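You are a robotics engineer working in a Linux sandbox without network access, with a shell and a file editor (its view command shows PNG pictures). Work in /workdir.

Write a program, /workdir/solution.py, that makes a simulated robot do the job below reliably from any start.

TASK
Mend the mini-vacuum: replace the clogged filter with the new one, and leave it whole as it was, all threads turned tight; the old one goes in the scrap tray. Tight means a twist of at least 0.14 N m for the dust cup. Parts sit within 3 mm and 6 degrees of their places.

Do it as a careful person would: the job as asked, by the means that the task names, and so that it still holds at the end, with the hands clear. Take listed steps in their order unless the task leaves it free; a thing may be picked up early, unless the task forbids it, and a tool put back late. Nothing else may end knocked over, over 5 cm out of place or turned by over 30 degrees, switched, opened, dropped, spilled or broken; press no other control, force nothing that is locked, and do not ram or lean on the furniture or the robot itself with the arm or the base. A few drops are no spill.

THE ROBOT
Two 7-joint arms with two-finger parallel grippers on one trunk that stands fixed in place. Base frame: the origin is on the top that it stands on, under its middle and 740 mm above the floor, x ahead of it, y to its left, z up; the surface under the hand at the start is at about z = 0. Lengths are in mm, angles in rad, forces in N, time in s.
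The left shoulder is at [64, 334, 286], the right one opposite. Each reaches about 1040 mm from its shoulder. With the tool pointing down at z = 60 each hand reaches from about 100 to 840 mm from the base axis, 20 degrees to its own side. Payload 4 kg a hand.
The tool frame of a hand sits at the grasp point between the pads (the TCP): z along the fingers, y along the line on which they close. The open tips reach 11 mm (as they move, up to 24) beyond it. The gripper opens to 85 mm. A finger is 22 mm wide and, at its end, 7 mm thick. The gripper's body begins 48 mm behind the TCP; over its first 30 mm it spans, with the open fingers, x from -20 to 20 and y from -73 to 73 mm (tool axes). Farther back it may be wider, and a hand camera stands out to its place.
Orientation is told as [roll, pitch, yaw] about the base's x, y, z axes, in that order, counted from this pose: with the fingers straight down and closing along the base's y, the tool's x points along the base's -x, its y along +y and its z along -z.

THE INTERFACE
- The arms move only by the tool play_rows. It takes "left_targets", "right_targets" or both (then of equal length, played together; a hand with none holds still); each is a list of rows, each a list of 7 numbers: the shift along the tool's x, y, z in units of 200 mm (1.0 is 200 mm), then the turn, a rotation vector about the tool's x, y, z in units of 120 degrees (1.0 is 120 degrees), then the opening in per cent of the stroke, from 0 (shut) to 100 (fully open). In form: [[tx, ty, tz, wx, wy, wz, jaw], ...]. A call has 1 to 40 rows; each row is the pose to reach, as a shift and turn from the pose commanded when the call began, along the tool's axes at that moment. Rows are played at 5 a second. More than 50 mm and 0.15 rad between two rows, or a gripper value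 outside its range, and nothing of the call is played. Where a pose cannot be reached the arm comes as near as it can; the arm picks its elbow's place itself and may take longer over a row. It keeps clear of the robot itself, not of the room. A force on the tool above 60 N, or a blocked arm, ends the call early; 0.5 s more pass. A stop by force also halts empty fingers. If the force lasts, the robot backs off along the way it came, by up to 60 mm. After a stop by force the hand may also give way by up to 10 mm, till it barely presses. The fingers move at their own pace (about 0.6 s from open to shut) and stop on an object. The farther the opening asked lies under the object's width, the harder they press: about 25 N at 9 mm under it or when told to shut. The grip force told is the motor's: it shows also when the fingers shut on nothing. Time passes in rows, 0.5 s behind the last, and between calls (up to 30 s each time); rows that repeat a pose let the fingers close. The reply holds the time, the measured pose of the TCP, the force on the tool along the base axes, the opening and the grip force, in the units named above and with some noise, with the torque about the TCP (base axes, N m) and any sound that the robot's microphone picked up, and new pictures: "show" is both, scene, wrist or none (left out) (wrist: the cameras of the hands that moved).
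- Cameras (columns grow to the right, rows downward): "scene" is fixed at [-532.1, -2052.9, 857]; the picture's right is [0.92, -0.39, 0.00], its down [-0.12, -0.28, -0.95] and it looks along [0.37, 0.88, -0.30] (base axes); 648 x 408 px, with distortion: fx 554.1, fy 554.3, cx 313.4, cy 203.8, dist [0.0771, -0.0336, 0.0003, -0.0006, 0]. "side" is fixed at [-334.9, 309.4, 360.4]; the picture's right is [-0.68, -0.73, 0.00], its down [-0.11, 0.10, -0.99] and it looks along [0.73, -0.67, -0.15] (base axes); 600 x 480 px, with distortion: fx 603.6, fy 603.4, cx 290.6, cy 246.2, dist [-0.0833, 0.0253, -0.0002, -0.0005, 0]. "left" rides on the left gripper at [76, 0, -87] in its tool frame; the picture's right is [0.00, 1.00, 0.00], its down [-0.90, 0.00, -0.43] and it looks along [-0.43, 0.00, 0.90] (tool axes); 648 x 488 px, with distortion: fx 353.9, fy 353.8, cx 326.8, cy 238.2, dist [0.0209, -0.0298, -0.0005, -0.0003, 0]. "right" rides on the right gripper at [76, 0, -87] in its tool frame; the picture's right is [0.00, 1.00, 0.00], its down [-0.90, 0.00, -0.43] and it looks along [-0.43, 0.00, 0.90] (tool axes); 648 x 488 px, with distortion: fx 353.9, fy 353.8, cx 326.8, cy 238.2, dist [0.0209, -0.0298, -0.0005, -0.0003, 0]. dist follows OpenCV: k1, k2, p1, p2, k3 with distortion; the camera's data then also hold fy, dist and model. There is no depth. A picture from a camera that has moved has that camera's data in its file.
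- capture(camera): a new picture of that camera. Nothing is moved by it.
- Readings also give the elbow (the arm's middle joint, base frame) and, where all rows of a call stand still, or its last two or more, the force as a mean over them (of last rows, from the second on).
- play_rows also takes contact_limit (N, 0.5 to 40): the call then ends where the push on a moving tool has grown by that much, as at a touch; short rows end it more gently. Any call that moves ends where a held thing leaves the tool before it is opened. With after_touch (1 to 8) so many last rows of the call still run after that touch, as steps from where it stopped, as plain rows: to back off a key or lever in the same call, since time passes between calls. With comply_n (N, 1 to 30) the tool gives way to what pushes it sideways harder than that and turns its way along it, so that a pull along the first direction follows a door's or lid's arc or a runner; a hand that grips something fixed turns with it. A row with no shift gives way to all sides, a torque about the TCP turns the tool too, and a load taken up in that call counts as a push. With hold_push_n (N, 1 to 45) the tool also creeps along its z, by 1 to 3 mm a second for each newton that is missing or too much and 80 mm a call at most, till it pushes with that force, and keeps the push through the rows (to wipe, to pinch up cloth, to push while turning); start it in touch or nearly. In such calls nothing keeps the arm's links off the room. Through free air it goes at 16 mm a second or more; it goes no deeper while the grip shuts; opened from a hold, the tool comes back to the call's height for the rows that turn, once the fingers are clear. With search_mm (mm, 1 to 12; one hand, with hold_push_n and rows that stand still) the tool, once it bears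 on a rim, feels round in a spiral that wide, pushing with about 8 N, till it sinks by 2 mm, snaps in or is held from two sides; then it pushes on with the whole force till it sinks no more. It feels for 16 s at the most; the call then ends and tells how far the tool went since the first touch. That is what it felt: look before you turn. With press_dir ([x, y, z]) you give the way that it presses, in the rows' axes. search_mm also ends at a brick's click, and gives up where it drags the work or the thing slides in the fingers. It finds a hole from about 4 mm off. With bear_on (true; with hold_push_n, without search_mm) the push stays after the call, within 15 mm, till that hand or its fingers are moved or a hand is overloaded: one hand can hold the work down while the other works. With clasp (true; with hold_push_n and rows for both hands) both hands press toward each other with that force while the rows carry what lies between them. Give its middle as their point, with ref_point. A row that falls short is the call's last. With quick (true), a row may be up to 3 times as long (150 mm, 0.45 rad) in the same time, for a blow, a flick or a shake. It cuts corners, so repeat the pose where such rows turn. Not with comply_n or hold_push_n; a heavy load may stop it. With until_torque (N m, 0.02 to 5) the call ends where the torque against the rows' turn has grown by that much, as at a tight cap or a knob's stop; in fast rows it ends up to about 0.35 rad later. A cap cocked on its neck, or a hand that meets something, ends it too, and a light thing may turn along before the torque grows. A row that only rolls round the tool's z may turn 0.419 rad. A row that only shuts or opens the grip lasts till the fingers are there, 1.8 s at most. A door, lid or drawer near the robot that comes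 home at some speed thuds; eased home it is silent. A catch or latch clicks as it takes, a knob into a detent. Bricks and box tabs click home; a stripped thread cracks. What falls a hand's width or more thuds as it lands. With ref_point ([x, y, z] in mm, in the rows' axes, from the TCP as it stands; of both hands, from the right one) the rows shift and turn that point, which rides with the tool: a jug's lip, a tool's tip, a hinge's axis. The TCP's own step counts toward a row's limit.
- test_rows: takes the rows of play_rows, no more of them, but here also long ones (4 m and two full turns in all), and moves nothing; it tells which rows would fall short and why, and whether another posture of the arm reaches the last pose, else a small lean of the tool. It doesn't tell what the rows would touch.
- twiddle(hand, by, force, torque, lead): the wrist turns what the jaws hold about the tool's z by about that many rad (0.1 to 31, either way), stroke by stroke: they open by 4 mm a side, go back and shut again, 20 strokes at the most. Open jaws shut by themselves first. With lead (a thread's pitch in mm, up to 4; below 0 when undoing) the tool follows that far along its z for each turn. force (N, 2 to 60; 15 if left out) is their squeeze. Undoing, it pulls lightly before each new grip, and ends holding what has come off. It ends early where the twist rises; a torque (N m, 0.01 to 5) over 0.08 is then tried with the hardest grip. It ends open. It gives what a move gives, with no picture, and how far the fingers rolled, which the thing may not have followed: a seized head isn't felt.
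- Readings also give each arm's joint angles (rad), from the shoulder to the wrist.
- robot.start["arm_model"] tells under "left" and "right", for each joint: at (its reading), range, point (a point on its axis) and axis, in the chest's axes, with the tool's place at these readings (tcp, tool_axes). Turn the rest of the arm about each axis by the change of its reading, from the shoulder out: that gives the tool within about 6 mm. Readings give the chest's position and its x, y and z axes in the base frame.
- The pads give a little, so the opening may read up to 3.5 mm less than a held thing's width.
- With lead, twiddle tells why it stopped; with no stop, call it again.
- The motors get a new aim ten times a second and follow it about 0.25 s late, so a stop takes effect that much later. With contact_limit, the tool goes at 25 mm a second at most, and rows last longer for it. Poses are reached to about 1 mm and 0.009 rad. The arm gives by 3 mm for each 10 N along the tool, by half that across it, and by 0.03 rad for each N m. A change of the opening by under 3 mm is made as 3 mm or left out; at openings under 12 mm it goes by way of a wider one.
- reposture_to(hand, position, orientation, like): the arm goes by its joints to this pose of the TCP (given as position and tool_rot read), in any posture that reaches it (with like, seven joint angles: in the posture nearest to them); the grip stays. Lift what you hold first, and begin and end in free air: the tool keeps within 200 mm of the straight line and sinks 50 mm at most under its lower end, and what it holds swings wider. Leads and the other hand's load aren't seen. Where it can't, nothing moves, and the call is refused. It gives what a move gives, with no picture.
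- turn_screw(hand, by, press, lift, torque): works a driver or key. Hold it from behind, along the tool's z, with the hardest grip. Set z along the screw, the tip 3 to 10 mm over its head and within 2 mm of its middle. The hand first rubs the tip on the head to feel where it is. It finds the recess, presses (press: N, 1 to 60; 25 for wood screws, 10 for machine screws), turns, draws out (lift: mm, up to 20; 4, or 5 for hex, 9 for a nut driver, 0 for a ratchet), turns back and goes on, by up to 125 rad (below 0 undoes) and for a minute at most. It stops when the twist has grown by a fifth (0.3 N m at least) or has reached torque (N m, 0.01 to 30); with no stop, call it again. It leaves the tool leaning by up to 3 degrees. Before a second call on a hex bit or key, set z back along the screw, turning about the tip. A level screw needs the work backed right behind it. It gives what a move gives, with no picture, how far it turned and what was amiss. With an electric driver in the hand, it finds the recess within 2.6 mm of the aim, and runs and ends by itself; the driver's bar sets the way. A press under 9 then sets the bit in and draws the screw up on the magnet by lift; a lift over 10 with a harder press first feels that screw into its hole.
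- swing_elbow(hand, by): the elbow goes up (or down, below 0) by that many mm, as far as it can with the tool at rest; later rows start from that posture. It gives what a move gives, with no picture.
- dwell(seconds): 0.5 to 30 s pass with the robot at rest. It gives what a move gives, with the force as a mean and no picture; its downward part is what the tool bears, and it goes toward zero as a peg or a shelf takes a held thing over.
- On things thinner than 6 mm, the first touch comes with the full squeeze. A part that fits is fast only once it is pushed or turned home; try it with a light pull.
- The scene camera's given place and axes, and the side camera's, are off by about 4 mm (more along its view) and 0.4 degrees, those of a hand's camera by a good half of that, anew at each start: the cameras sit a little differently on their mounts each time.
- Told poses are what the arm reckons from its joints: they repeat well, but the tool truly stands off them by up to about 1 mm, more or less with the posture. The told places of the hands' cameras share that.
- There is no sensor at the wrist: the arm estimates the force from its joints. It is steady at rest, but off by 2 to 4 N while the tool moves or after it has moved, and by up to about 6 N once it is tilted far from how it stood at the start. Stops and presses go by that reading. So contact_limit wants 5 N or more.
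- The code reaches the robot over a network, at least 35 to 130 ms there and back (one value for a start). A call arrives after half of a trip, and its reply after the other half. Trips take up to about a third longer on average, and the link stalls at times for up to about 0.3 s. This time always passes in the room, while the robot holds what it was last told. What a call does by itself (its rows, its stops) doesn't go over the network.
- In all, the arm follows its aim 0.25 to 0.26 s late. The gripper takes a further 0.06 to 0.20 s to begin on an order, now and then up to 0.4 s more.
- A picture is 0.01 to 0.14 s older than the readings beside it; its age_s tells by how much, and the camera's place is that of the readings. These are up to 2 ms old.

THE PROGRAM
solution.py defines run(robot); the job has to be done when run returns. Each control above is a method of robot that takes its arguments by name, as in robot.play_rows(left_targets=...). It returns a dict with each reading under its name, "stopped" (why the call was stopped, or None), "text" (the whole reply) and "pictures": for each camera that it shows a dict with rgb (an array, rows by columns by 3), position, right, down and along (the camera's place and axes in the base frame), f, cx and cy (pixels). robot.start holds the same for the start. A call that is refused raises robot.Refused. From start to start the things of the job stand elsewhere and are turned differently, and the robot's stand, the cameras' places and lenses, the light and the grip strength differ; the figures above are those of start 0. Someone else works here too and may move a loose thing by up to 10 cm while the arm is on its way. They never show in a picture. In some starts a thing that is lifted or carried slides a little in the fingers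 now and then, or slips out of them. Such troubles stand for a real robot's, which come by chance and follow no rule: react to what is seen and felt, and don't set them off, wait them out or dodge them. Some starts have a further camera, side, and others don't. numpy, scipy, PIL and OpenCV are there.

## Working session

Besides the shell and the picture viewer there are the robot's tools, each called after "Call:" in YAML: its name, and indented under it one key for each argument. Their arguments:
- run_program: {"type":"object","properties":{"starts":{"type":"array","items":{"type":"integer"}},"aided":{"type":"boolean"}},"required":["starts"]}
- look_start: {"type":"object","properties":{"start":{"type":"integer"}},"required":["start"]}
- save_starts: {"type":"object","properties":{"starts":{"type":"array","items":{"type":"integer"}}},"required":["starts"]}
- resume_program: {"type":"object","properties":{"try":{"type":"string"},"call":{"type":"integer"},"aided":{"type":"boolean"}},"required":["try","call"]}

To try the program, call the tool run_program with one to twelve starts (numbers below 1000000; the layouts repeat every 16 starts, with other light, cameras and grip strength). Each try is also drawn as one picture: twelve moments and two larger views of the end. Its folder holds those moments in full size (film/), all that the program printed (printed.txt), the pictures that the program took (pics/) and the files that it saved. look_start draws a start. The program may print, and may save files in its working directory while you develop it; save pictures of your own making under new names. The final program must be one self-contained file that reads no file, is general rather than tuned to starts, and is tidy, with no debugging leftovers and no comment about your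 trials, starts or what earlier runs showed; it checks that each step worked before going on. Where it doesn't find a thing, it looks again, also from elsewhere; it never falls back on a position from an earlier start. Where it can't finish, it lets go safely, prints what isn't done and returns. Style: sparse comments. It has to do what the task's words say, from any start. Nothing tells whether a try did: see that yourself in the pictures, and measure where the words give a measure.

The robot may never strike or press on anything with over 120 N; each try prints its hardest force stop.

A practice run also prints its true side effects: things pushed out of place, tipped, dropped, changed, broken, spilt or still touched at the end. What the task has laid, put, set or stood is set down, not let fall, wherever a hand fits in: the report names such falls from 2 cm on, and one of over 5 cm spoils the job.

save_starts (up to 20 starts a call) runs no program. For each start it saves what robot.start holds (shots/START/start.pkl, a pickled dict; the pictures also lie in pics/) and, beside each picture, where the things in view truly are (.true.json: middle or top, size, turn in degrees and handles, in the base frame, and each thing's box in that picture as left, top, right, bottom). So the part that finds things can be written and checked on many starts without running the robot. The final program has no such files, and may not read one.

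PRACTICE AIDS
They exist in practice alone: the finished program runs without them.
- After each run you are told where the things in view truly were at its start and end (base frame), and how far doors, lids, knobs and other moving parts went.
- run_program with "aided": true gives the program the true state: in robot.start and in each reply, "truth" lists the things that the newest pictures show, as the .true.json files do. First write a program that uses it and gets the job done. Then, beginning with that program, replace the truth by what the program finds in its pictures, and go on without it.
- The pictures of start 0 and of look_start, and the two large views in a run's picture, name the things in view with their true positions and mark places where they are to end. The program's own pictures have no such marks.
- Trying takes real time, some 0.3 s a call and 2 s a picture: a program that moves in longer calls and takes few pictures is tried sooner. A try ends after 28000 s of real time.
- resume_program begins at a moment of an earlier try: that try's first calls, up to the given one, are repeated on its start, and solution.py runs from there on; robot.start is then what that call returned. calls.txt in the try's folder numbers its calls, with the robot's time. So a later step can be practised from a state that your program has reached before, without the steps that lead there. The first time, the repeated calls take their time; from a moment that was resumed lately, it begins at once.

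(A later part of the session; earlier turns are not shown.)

```bash
cd /workdir && cat build.sh && wc -l src/*.py
```

```text
#!/bin/bash
# build.sh dev|final
cd /workdir/src
case $1 in
 dev) cat core.py sight.py parts.py eyes.py plan.py job.py dev.py ;;
 final) cat core.py sight.py parts.py eyes.py plan.py job.py ;;
esac > ../solution.py
python3 -c "import ast;ast.parse(open('/workdir/solution.py').read())" && wc -l ../solution.py
  291 src/core.py
   91 src/dev.py
   15 src/exp.py
  101 src/eyes.py
  627 src/job.py
   93 src/parts.py
  245 src/plan.py
  269 src/sight.py
   24 src/truth_eyes.py
 1756 total
```

```bash
cd /workdir && cat src/job.py
```

```text
WORK_AREA = np.array([290.0, -250.0])
HOLD_HEIGHT, HOLD_TILT, HOLD_SHORT = 102.0, -78 * DEG, 7.0
BENT_OVER = [0.25, 0.1, 0.0, 2.2, 0.2, -0.8, 0.0]
THREAD = 2 * np.pi * TURNS
TORQUE = 0.25
LIGHT_GRIP = 32.3
# On the filter's cap the sleeve tips toward the camera more readily than away from it.
SET_BACK = 0.9
# The way of the sleeve's mouth over the filter's cap: offset toward its low side, height and lean.
HOOK = [(5, 12, 0.45), (5, 1.5, 0.45), (-1.5, 1.2, 0.45), (-2, -1.8, 0.22), (-2, -5, 0), (0, -10, 0)]


class Job(Planner):
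    def __init__(self, robot):
        super().__init__(robot)
        self.gate = self.gape = 0
        self.mishaps, self.tight = [], False
        self.waiting, self.left_gate = self.left.unwound([530, 190, 440, 160 * DEG, HOLD_TILT]), None

    # ---- moving

    def travel(self, hand, goal, then=None):
        """Go to a pose by a clear way, if the arm can, and can go on from there to a further pose."""
        load = self.held.load(*self.in_hand) if self.held and hand is self.right else None
        for _, poses in zip(range(5), routes(hand, goal, self.solids(hand), load)):
            if hand.can_follow(poses if then is None else np.vstack([poses, hand.line(goal, then)])):
                if hand is self.right:
                    self.gate = 0
                stop = hand.play(poses)
                self.check_held()
                if stop:
                    raise Trouble(f"the {hand.side} arm was stopped on its way: {stop}")
                hand.reckon()
                return True
        return False

    def unwind(self, hand, pose, like):
        """Near the upright, the upper arm winds joints 1 and 3 against each other; undo that at a pose in free air."""
        if abs(hand.joints[2]) > 0.7 and self.travel(hand, pose):
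            with suppress(hand.robot.Refused):
                hand.reposture(pose, like)

    def unwind_right(self):
        if not self.held:
            reach = WORK_AREA - self.right.shoulder[:2]
            heading = np.arctan2(reach[1], reach[0])
            self.unwind(self.right, np.r_[WORK_AREA, 380, heading + np.pi, 0], [heading, 0.0, 0.0, 1.8, 0.0, 1.55, 0.0])

    def go_above(self, poses, cost, sighting=False):
        """Go above the best of these poses that can be reached; for sighting, so that the camera sees past the load."""
        self.unwind_right()
        cost = cost.copy()
        for _ in range(8):
            if not np.isfinite(cost).any():
                break
            best = poses[np.argmin(cost)]
            aside = 0
            if sighting:
                aside = np.interp(best[4], [-0.87, 0, 0.87], [65, 32, -22]) + 1.3 * (self.held.radius - 17)
            gate = shifted(best, GATE * UP + aside * level(best[3]))
            if self.travel(self.right, gate, then=best):
                self.gate = gate[2]
                return best
            cost += 2 * np.exp(-np.linalg.norm((poses - best) / [30, 30, 30, 0.4, 0.2], axis=1))
            cost[(poses == best).all(1)] = np.inf
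        raise Trouble("there is no clear way for the right hand")

    def rise(self):
        if self.right.aim[2] < self.gate - 1:
            self.right.move(raised(self.right.aim, self.gate - self.right.aim[2]), step=12)
            self.right.reckon()
        self.check_held()

    def check_held(self):
        if self.held and not self.right.holds():
            self.lose_held()

    def lose_held(self):
        part, self.held = self.held, None
        part.place, part.foot = None, self.right.pose[:3]
        raise Trouble(f"the {part.name} slipped out of the fingers")

    # ---- looking

    def overview(self, centre):
        """Views of a place from high up and from four sides."""
        hand, views = self.right, []
        reach = centre - hand.shoulder[:2]
        yaws = np.arctan2(reach[1], reach[0]) + np.array([40, 130, 220, 310]) * DEG
        poses = hand.unwound(np.c_[np.r_[centre, 380] - 80 * level(yaws), yaws, np.zeros(4)])
        hand.jaw = hand.jaw if self.held else 85
        self.unwind_right()
        for pose in poses[::-1 if hand.posture(hand.aim)[4] > 0 else 1]:
            if self.travel(hand, pose):
                views.append(self.eyes.shot())
        return self.eyes.develop(views) if len(views) > 1 else []

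    def rounds(self, centre):
        """Overviews of a place, then of the places round it."""
        for shift in ((0, 0), (0, -130), (0, 130), (130, 0), (-100, 0)):
            views = self.overview(centre + shift)
            if views:
                yield centre + shift, views

    def survey(self):
        cup, eyes = self.cup, self.eyes
        for centre, views in self.rounds(WORK_AREA):
            cup.foot = search(views, cup.look, grid(centre, 250, 5, cup.seat), UP)[0]
            if cup.foot is not None and eyes.calibrate(views, cup) > 0.42:
                break
        else:
            raise Trouble("the vacuum is not to be seen")
        self.stand = cup.foot[:2]
        if np.linalg.norm(self.stand - centre) > 120:
            centre, views = self.stand, self.overview(self.stand) or views
        self.settle(cup, cup.foot, UP)
        close = []
        for roll in (1.6, -0.5, -2.6):
            self.go_above(*self.wound(roll))
            close.append(eyes.look())
        eyes.calibrate(views + close, cup)
        self.stand, eyes.table_views = cup.foot[:2], views
        for part in (cup, self.shroud, self.sleeve, self.old):
            self.settle(part, np.r_[self.stand, part.seat], UP)
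        self.tray = eyes.find_tray(views, centre)
        if self.tray is None:
            self.seek_tray()
        if not self.find(self.new, views, centre):
            self.seek(self.new)

    def seek_tray(self):
        for centre, views in self.rounds(self.stand):
            self.tray = self.eyes.find_tray(views, centre)
            if self.tray is not None:
                return
        raise Trouble("the scrap tray is not to be seen")

    def find(self, part, views, centre):
        """Search views for a part, however it has come to rest."""
        screens, found = self.things([part]), []
        for feet, ups in self.resting(part, centre):
            found.append(search(views, part.look, feet, ups, part.length / 2, screens))
            if part.foot is None and found[0][2] > 0.62:
                break
        else:
            found.append(search(views, part.look, *self.perching(part), part.length / 2, screens, free=True))
        foot, axis, score = max(found, key=lambda placement: placement[2])
        if 0.25 < score < 0.62:
            middle = foot + part.length / 2 * axis
            askew = fit(views, part.look, foot, axis, 6 * np.eye(3), 0.25 * across(axis), middle, screens)
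            if askew[2] > score + 0.1:
                foot, axis, score = askew
        if score > 0.42:
            self.settle(part, foot, axis)
        return score > 0.42

    def seek(self, part):
        last = self.stand if part.foot is None else part.foot[:2]
        for centre, views in self.rounds(self.stand + np.clip((last - self.stand) / 2, -60, 60)):
            tray = self.eyes.find_tray(views, centre)
            self.tray = self.tray if tray is None else tray
            if self.find(part, views, centre):
                return
        raise Stranded(f"the {part.name} is not to be seen")

    def locate(self, part, views, height=0.0):
        """Make sure that a part is about where it is believed to be, to within this height, and note just where."""
        shifts = np.diag([6, 6, height]) if height else 6 * LEVEL
        turns = [0.12 * UP] if abs(part.axis[2]) < 0.9 else []
        foot, axis, score = fit(views, part.look, part.foot, part.axis, shifts, turns, part.middle, self.things([part]))
        if score < 0.4:
            part.place = None
            raise Trouble(f"the {part.name} is not where it was")
        self.settle(part, foot, axis)

    def watch_held(self):
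        """See how the part sits in the fingers."""
        part, view = self.held, self.eyes.look()
        look = sleeve_look(self.right.opening) if part is self.sleeve else part.look
        self.in_hand, score = self.eyes.in_hand(view, look, self.in_hand)
        if score < 0.3 and self.right.jaw:
            self.lose_held()
        part.foot, part.axis = view.tcp + view.tool @ self.in_hand[0], view.tool @ self.in_hand[1]
        return view

    def sight_seat(self, view):
        """The middle of the part that the held one goes over, and that of its seat."""
        if self.held is self.new:
            foot, _, score = fit([view], MOTOR_LOOK, np.r_[self.stand, 0], UP, np.diag([5, 5, 3]),
                                 screens=self.things(motor=False))
            self.stand = foot[:2] if score > 0.6 else self.stand
            return self.stand, self.stand
        below = {self.sleeve: self.new, self.shroud: self.sleeve, self.cup: self.shroud}[self.held]
        self.locate(below, [view], 3)
        if below.place != STAND:
            raise Trouble(f"the {below.name} is not in its seat")
        entry = below.foot[:2]
        return entry, (entry + self.stand) / 2 if self.held is self.shroud else entry

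    # ---- the left hand

    def ready_left(self):
        """Bend the left wrist over, so that it can grip from the side with its camera on top."""
        left = self.left
        if not self.travel(left, left.unwound([440, 230, 450, 165 * DEG, -30 * DEG])):
            raise Trouble("the left arm cannot get out of the way")
        left.reposture(self.waiting, BENT_OVER)

    def hold_motor(self):
        if self.left_gate is not None:
            return
        left = self.left
        poses = left.unwound(spread(np.r_[self.stand, HOLD_HEIGHT], np.arange(40, 125, 5) * DEG, [HOLD_TILT]))
        ahead = axes(poses)[:, :, 2]
        poses[:, :3] -= HOLD_SHORT * ahead
        gates = poses - np.c_[40 * ahead - 45 * UP, np.zeros((len(poses), 2))]
        solids = self.solids(left, [part for part in self.parts if part.place == STAND], other_arm=False, motor=False)
        room = np.min([clearance(left, poses + share * (gates - poses), 85, solids) for share in (0, 0.5, 1)], 0)
        cost = left.strain(poses) + np.exp(-room / 8) + (poses[:, 3] - 70 * DEG) ** 2
        for best in np.argsort(cost)[:4]:
            if room[best] > -2 and self.travel(left, gates[best], then=poses[best]):
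                break
        else:
            raise Trouble("the left hand cannot get at the motor unit")
        self.left_gate = gates[best]
        if left.move(poses[best], step=5, rest=1, contact_limit=10):
            raise Trouble("the left hand met something beside the motor unit")
        left.trim(poses[best])
        if abs(left.grip(0) - 55) > 4:
            raise Trouble("the left hand has not got hold of the motor unit")

    def release_motor(self):
        if self.left_gate is not None:
            gate, self.left_gate = self.left_gate, None
            self.left.grip(85)
            self.left.move(gate, step=15)
            self.travel(self.left, self.waiting)
            self.unwind(self.left, self.waiting, BENT_OVER)

    # ---- the right hand

    def approach(self, part, plan):
        """Bring the open fingers round a part, looking twice on the way, as it may be moved meanwhile."""
        right = self.right
        right.jaw = self.gape = part.gape
        for _ in range(4):
            pose = self.go_above(*plan())
            for height in (42, 0):
                middle, axis = part.middle, part.axis
                self.locate(part, [self.eyes.look()])
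                if np.linalg.norm(part.middle - middle) > 5 or part.axis @ axis < 0.997:
                    break
                pose = shifted(pose, part.middle - middle)
                if right.move(raised(pose, height), step=5, contact_limit=9):
                    raise Trouble(f"the fingers met something beside the {part.name}")
            else:
                return
            self.rise()
        raise Trouble(f"the {part.name} does not stay put")

    def grasp(self, part, plan):
        right = self.right
        self.approach(part, plan)
        right.grip(0)
        if not (16 if part is self.sleeve else 2 * part.radius - 5) < right.opening < 2 * part.radius + 5:
            part.place = None
            raise Trouble(f"the fingers missed the {part.name}")
        foot, axis = (part.foot - right.pose[:3]) @ right.rotation, part.axis @ right.rotation
        self.held, self.in_hand = part, (foot * [1, 0, 1], unit(axis * [1, 0, 1]))
        part.place, part.spin = HAND, part.spin - right.pose[3]

    def comes_free(self):
        stop = self.right.move(raised(self.right.aim, 15), step=5, contact_limit=12)
        self.check_held()
        return not stop

    def lift(self):
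        if not self.comes_free():
            name = self.held.name
            self.let_go()
            raise Trouble(f"the {name} is stuck")
        self.rise()
        self.watch_held()

    def let_go(self):
        part, right = self.held, self.right
        part.spin += right.pose[3]
        foot, axis = right.pose[:3] + right.rotation @ self.in_hand[0], right.rotation @ self.in_hand[1]
        right.grip(part.gape)
        self.held = None
        self.settle(part, foot, axis)
        self.rise()

    def lower(self, pose):
        """Set the held part down on the table or in the tray."""
        right = self.right
        if not right.move(raised(pose, 12), step=5, contact_limit=10):
            right.move(raised(pose, -2 if right.jaw else -8), step=2, contact_limit=6)
        self.check_held()
        return right.pose[2] - pose[2] < 9

    def upright_at(self, centre, height, lean=0.0):
        """The pose that has the foot of the held part there, at the hand's present yaw."""
        return carrying(np.r_[centre, height][None], self.right.aim[3:4], self.in_hand, lean)[0]

    def insert(self, entry, seat):
        """Lower the held part over what stands on the motor unit and into its seat, feeling for it at the end."""
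        part, right = self.held, self.right
        home = self.upright_at(seat, part.seat)
        if tip_height(home, right.opening) < NECK - 1:
            return False
        way = [(seat, NECK)] if part is self.new else [(entry, 184), (entry, 152), (seat, NECK + 5)]
        clear, *way = (self.upright_at(centre, height) for centre, height in way)
        right.move(raised(home, GATE), rest=1)
        if right.move(clear, step=5, rest=1, contact_limit=10):
            return False
        right.trim(clear)
        right.move(*way, raised(home, -6), step=3, contact_limit=6)
        for _ in range(2):
            self.check_held()
            if right.pose[2] - home[2] > 2.5:
                down = (-UP @ right.rotation).tolist()
                right.play(np.array([right.aim] * 2), hold_push_n=8, search_mm=4, press_dir=down)
        self.check_held()
        return right.pose[2] - home[2] < 3.5

    def round_out(self, centre):
        """The grip squashes the empty sleeve. Let out on the filter's cap, it takes the cap in and then stays round."""
        right = self.right
        rest = self.upright_at(centre + SET_BACK * level(right.aim[3])[:2], FILTER_TOP)
        right.move(raised(rest, 8), step=8, rest=1)
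        right.trim(raised(rest, 8))
        right.move(raised(rest, -1.5), step=1.5, contact_limit=5)
        self.check_held()
        right.play(np.array([right.aim] * 5), LIGHT_GRIP)
        right.move(raised(right.aim, -2.5), step=1)
        right.grip(0)
        self.check_held()

    def hook(self, centre, side):
        """Poses that put the round sleeve over the filter's cap at a slant, which centres it, and straighten it."""
        ahead = level(self.right.aim[3])[:2]
        return np.array([self.upright_at(centre + side * out * ahead, FILTER_TOP + up, side * lean)
                         for out, up, lean in HOOK])

    def hook_on(self, centre):
        right, hooks = self.right, np.array([self.hook(centre, side) for side in (1, -1)])
        clear, *way = hooks[np.argmin(self.rate_on_stand(self.sleeve, hooks[:, 0]))]
        right.move(clear, step=8, turn=0.08, rest=1)
        right.trim(clear)
        right.move(*way, step=2.5, turn=0.05, contact_limit=8)
        self.check_held()

    def hook_further(self, centre):
        """Go on with a sleeve that has tipped and caught the cap by its low side; pulled off, it may drag the filter."""
        right, sleeve = self.right, self.sleeve
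        way = self.hook(centre, np.copysign(1, sleeve.axis @ level(right.aim[3])))[2:]
        caught = right.opening >= LIGHT_GRIP and sleeve.foot[2] - sleeve.radius * sleeve.lean < FILTER_TOP - 2
        if not (caught and np.isfinite(self.rate_on_stand(sleeve, way)).all()):
            return False
        right.move(*way, step=2.5, turn=0.05, contact_limit=8)
        self.check_held()
        return True

    def over_cap(self):
        sleeve = self.sleeve
        self.watch_held()
        highest = sleeve.foot[2] + sleeve.radius * sleeve.lean
        return self.right.opening >= LIGHT_GRIP and sleeve.lean < 0.2 and highest < FILTER_TOP - 1

    def slip_over(self, centre):
        """Get the sleeve's mouth over the filter's cap, see that it is, and slide it down."""
        right, sleeve = self.right, self.sleeve
        if right.opening < LIGHT_GRIP:
            self.round_out(centre)
        else:
            self.hook_on(centre)
        if not (self.over_cap() or self.hook_further(centre) and self.over_cap()):
            return False
        home = self.upright_at(centre, sleeve.seat)
        right.move(self.upright_at(centre, sleeve.foot[2]), step=2, turn=0.05)
        right.move(raised(home, max(NECK + 1 - tip_height(home, right.opening), -1)), step=4, contact_limit=8)
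        self.check_held()
        return right.pose[2] - home[2] < 32

    def fit_on(self):
        part = self.held
        for _ in range(3):
            poses, cost = self.placings(part, STAND, self.in_hand)
            if part is self.cup:
                # Begun at this heading, the thread's fixed length ends with the nozzle pointing as it did.
                cost = cost + 20 * abs(wrap(part.spin + poses[:, 3] - THREAD))
            self.go_above(poses, cost, sighting=True)
            entry, seat = self.sight_seat(self.watch_held())
            if self.slip_over(seat) if part is self.sleeve else self.insert(entry, seat):
                break
            self.rise()
            self.watch_held()
        else:
            raise Trouble(f"the {part.name} does not go home")
        self.let_go()
        part.foot, part.axis = np.r_[seat, part.seat], UP
        self.locate(part, [self.eyes.look()], 0 if part is self.cup else 9)

    def put(self, place):
        part = self.held
        planned = self.go_above(*self.placings(part, place, self.in_hand))
        foot, axis = planned[:3] + axes(planned) @ self.in_hand[0], axes(planned) @ self.in_hand[1]
        lean, spot = slant(self.in_hand) - planned[4], (foot + part.length / 2 * axis) * [1, 1, 0]
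        view = self.watch_held()
        if place == TRAY:
            self.tray = self.eyes.check_tray(view, self.tray, part.solids())
            if self.tray is None:
                raise Trouble("the scrap tray is not where it was")
        pose = carrying(foot[None], planned[3:4], self.in_hand, lean)[0]
        free = place == TRAY or self.eyes.still_bare(view, spot, part.radius + 2, part.solids())
        if not (free and self.lower(pose)):
            self.taken_spots.append(cylinder(spot, 20, 60))
            raise Trouble(f"something is in the way of the {part.name}")
        self.let_go()
        if abs(axis[2]) > 0.9:
            foot, axis = foot - part.radius * abs(np.sin(lean)) * UP, np.sign(axis[2]) * UP
        part.foot, part.axis = foot, axis
        self.locate(part, [self.eyes.look()])

    def set_aside(self):
        self.rise()
        self.put(TABLE if possible(self.placings(self.held, TABLE, self.in_hand)) else FLAT)

    def advance(self, part, place):
        """Take a part to a place; one that has fallen over is first stood up, or laid so that it can be."""
        if part is self.sleeve and part.lean > 0.8:
            self.choose_end(part)
        if not possible(self.grasps(part)):
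            part, place = self.blocker(part), TABLE
        if part.axis[2] < 0.6 and place != TRAY:
            place = TABLE
        if not possible(self.choose_grasp(part, place)):
            place = TABLE if part.axis[2] > 0.6 else FLAT
        self.grasp(part, lambda: self.choose_grasp(part, place))
        self.lift()
        if place == STAND:
            self.fit_on()
        else:
            self.put(place)

    def recover(self, trouble):
        """After a mishap, get the right hand clear; gives up after many."""
        self.mishaps.append(str(trouble))
        if isinstance(trouble, Stranded) or len(self.mishaps) > 12 or self.mishaps.count(str(trouble)) > 4:
            raise trouble
        print(f"Trying again: {trouble}.")
        if not self.held and self.gate:
            self.right.grip(self.gape)
        try:
            self.rise()
        except Trouble as further:
            self.recover(further)

    def arrange(self, *goals):
        """Bring parts to their places in this order, going back to any that turns out not to be there."""
        for _ in range(len(goals) + 20):
            try:
                if self.tray is None:
                    self.seek_tray()
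                if self.held:
                    self.set_aside()
                self.release_motor()
                pending = [(part, place) for part, place in goals if part.place != place]
                if not pending:
                    return
                part, place = pending[0]
                if part.place is None:
                    self.seek(part)
                else:
                    self.advance(part, place)
            except Trouble as trouble:
                self.recover(trouble)
        raise Stranded("the parts do not stay where they are put")

    # ---- the thread

    def wound(self, roll):
        """Poses on the cup in which the last joint stands near this angle."""
        poses, cost = self.grasps(self.cup)
        return poses, np.where(np.isinf(cost), np.inf, abs(self.right.posture(poses)[4] - roll))

    def take_cup(self, roll):
        """Hold the motor unit and grip the cup on it."""
        self.hold_motor()
        self.grasp(self.cup, lambda: self.wound(roll))
        self.in_hand = self.in_hand[0], -UP

    def twist(self, angle, pitch, **options):
        """Turn the held cup about its axis, stroke by stroke; returns the angle turned."""
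        cup, right, way, turned = self.cup, self.right, np.sign(angle), 0.0

        def helix(by, pitch):
            angles = np.linspace(0, by, int(abs(by) / 0.14) + 2)[1:]
            feet = cup.foot + angles[:, None] * pitch / (2 * np.pi) * UP
            return carrying(feet, right.aim[3] + angles, self.in_hand)

        while abs(angle - turned) > DEG:
            begin, room = right.aim[3], 2.7 - way * right.posture(right.aim)[4]
            if room < min(1, abs(angle - turned)):
                right.grip(68)
                right.play(helix(-way * min(5.4 - room, abs(angle - turned) + 1), 0))
                right.grip(0)
                cup.spin += begin - right.aim[3]
                continue
            stop = right.play(helix(way * min(room, abs(angle - turned)), pitch), **options)
            turned += right.aim[3] - begin
            cup.foot = cup.foot + (right.aim[3] - begin) * pitch / (2 * np.pi) * UP
            if stop:
                break
        return turned

    def unscrew(self):
        """Ends with the cup free in the right hand, or fallen from it."""
        cup, angle = self.cup, THREAD + 50 * DEG
        while True:
            try:
                self.take_cup(-2.6)
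                angle = max(angle - self.twist(angle, PITCH), np.pi)
                cup.seat = CUP_SEAT + PITCH * TURNS
                if not self.comes_free():
                    self.let_go()
                    self.settle(cup, np.r_[self.stand, cup.seat], UP)
                    raise Trouble("the dust cup is still on its thread")
                self.rise()
                self.watch_held()
                return
            except Trouble as trouble:
                self.recover(trouble)
                self.release_motor()
                if cup.place is None:
                    self.seek(cup)
                if cup.place != STAND:
                    return

    def screw_on(self):
        """Returns whether the thread ran its length and came tight."""
        cup, right = self.cup, self.right
        self.take_cup(2.6)
        cup.foot = cup.foot - UP
        turned = -self.twist(45 * DEG - THREAD, PITCH, until_torque=0.3)
        reply = right.call("twiddle", by=14, force=25, lead=PITCH, torque=TORQUE)
        turned += reply["fingers rolled"]
        self.let_go()
        cup.seat, cup.spin = CUP_SEAT, 0.0
        self.settle(cup, np.r_[self.stand, cup.seat], UP)
        return "rose to the torque" in (reply["stopped"] or "") and turned > THREAD - 90 * DEG

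    def close_up(self):
        cup = self.cup
        while True:
            self.arrange(*[(part, STAND) for part in (self.new, self.sleeve, self.shroud, cup)])
            try:
                came_tight = self.screw_on()
                self.release_motor()
                views = self.overview(self.stand) or [self.eyes.look()]
                self.locate(cup, views, 6)
                self.tight = came_tight and cup.place == STAND
                if self.tight:
                    return views
                self.settle(cup, np.r_[self.stand, cup.seat], UP)
                self.recover(Trouble("the dust cup has not come down tight"))
                self.unscrew()
            except Trouble as trouble:
                self.recover(trouble)

    # ---- the job

    def mend(self):
        cup, shroud, sleeve, old, new = self.parts
        self.ready_left()
        self.survey()
        self.unscrew()
        self.arrange((cup, TABLE), (shroud, TABLE), (sleeve, TABLE), (old, TRAY))
        views = self.close_up()
        try:
            self.locate(old, views)
        except Trouble as trouble:
            self.recover(trouble)
        self.arrange((old, TRAY))

    def empty_right(self):
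        with suppress(Exception):
            if self.held:
                self.set_aside()
        if self.held:
            self.right.move(raised(self.right.aim, 20 - self.right.aim[2]), step=4, contact_limit=6)
            self.let_go()

    def clear_right(self):
        if self.gate:
            self.right.grip(self.gape)
        self.gate = 330
        self.rise()

    def retire(self):
        """Leave both hands empty, open and clear; a step that fails does not keep the others from being tried."""
        for step in (self.empty_right, self.clear_right, self.release_motor):
            with suppress(Exception):
                step()

    def undone(self):
        missing = [f"the {part.name} is not in its seat" for part in (self.new, self.sleeve, self.shroud, self.cup)
                   if part.place != STAND]
        if not self.tight:
            missing.append("the dust cup has not been turned tight")
        if self.old.place != TRAY:
            missing.append("the clogged filter is not in the scrap tray")
        return missing


def run(robot):
    job = Job(robot)
    try:
        job.mend()
        print("Done: the new filter is in, the dust cup is tight and the old filter is in the scrap tray.")
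    except Exception as trouble:
        print(f"Stopped, because {trouble}.")
        print(f"Not done: {'; '.join(job.undone()) or 'the last check'}.")
    job.retire()
```

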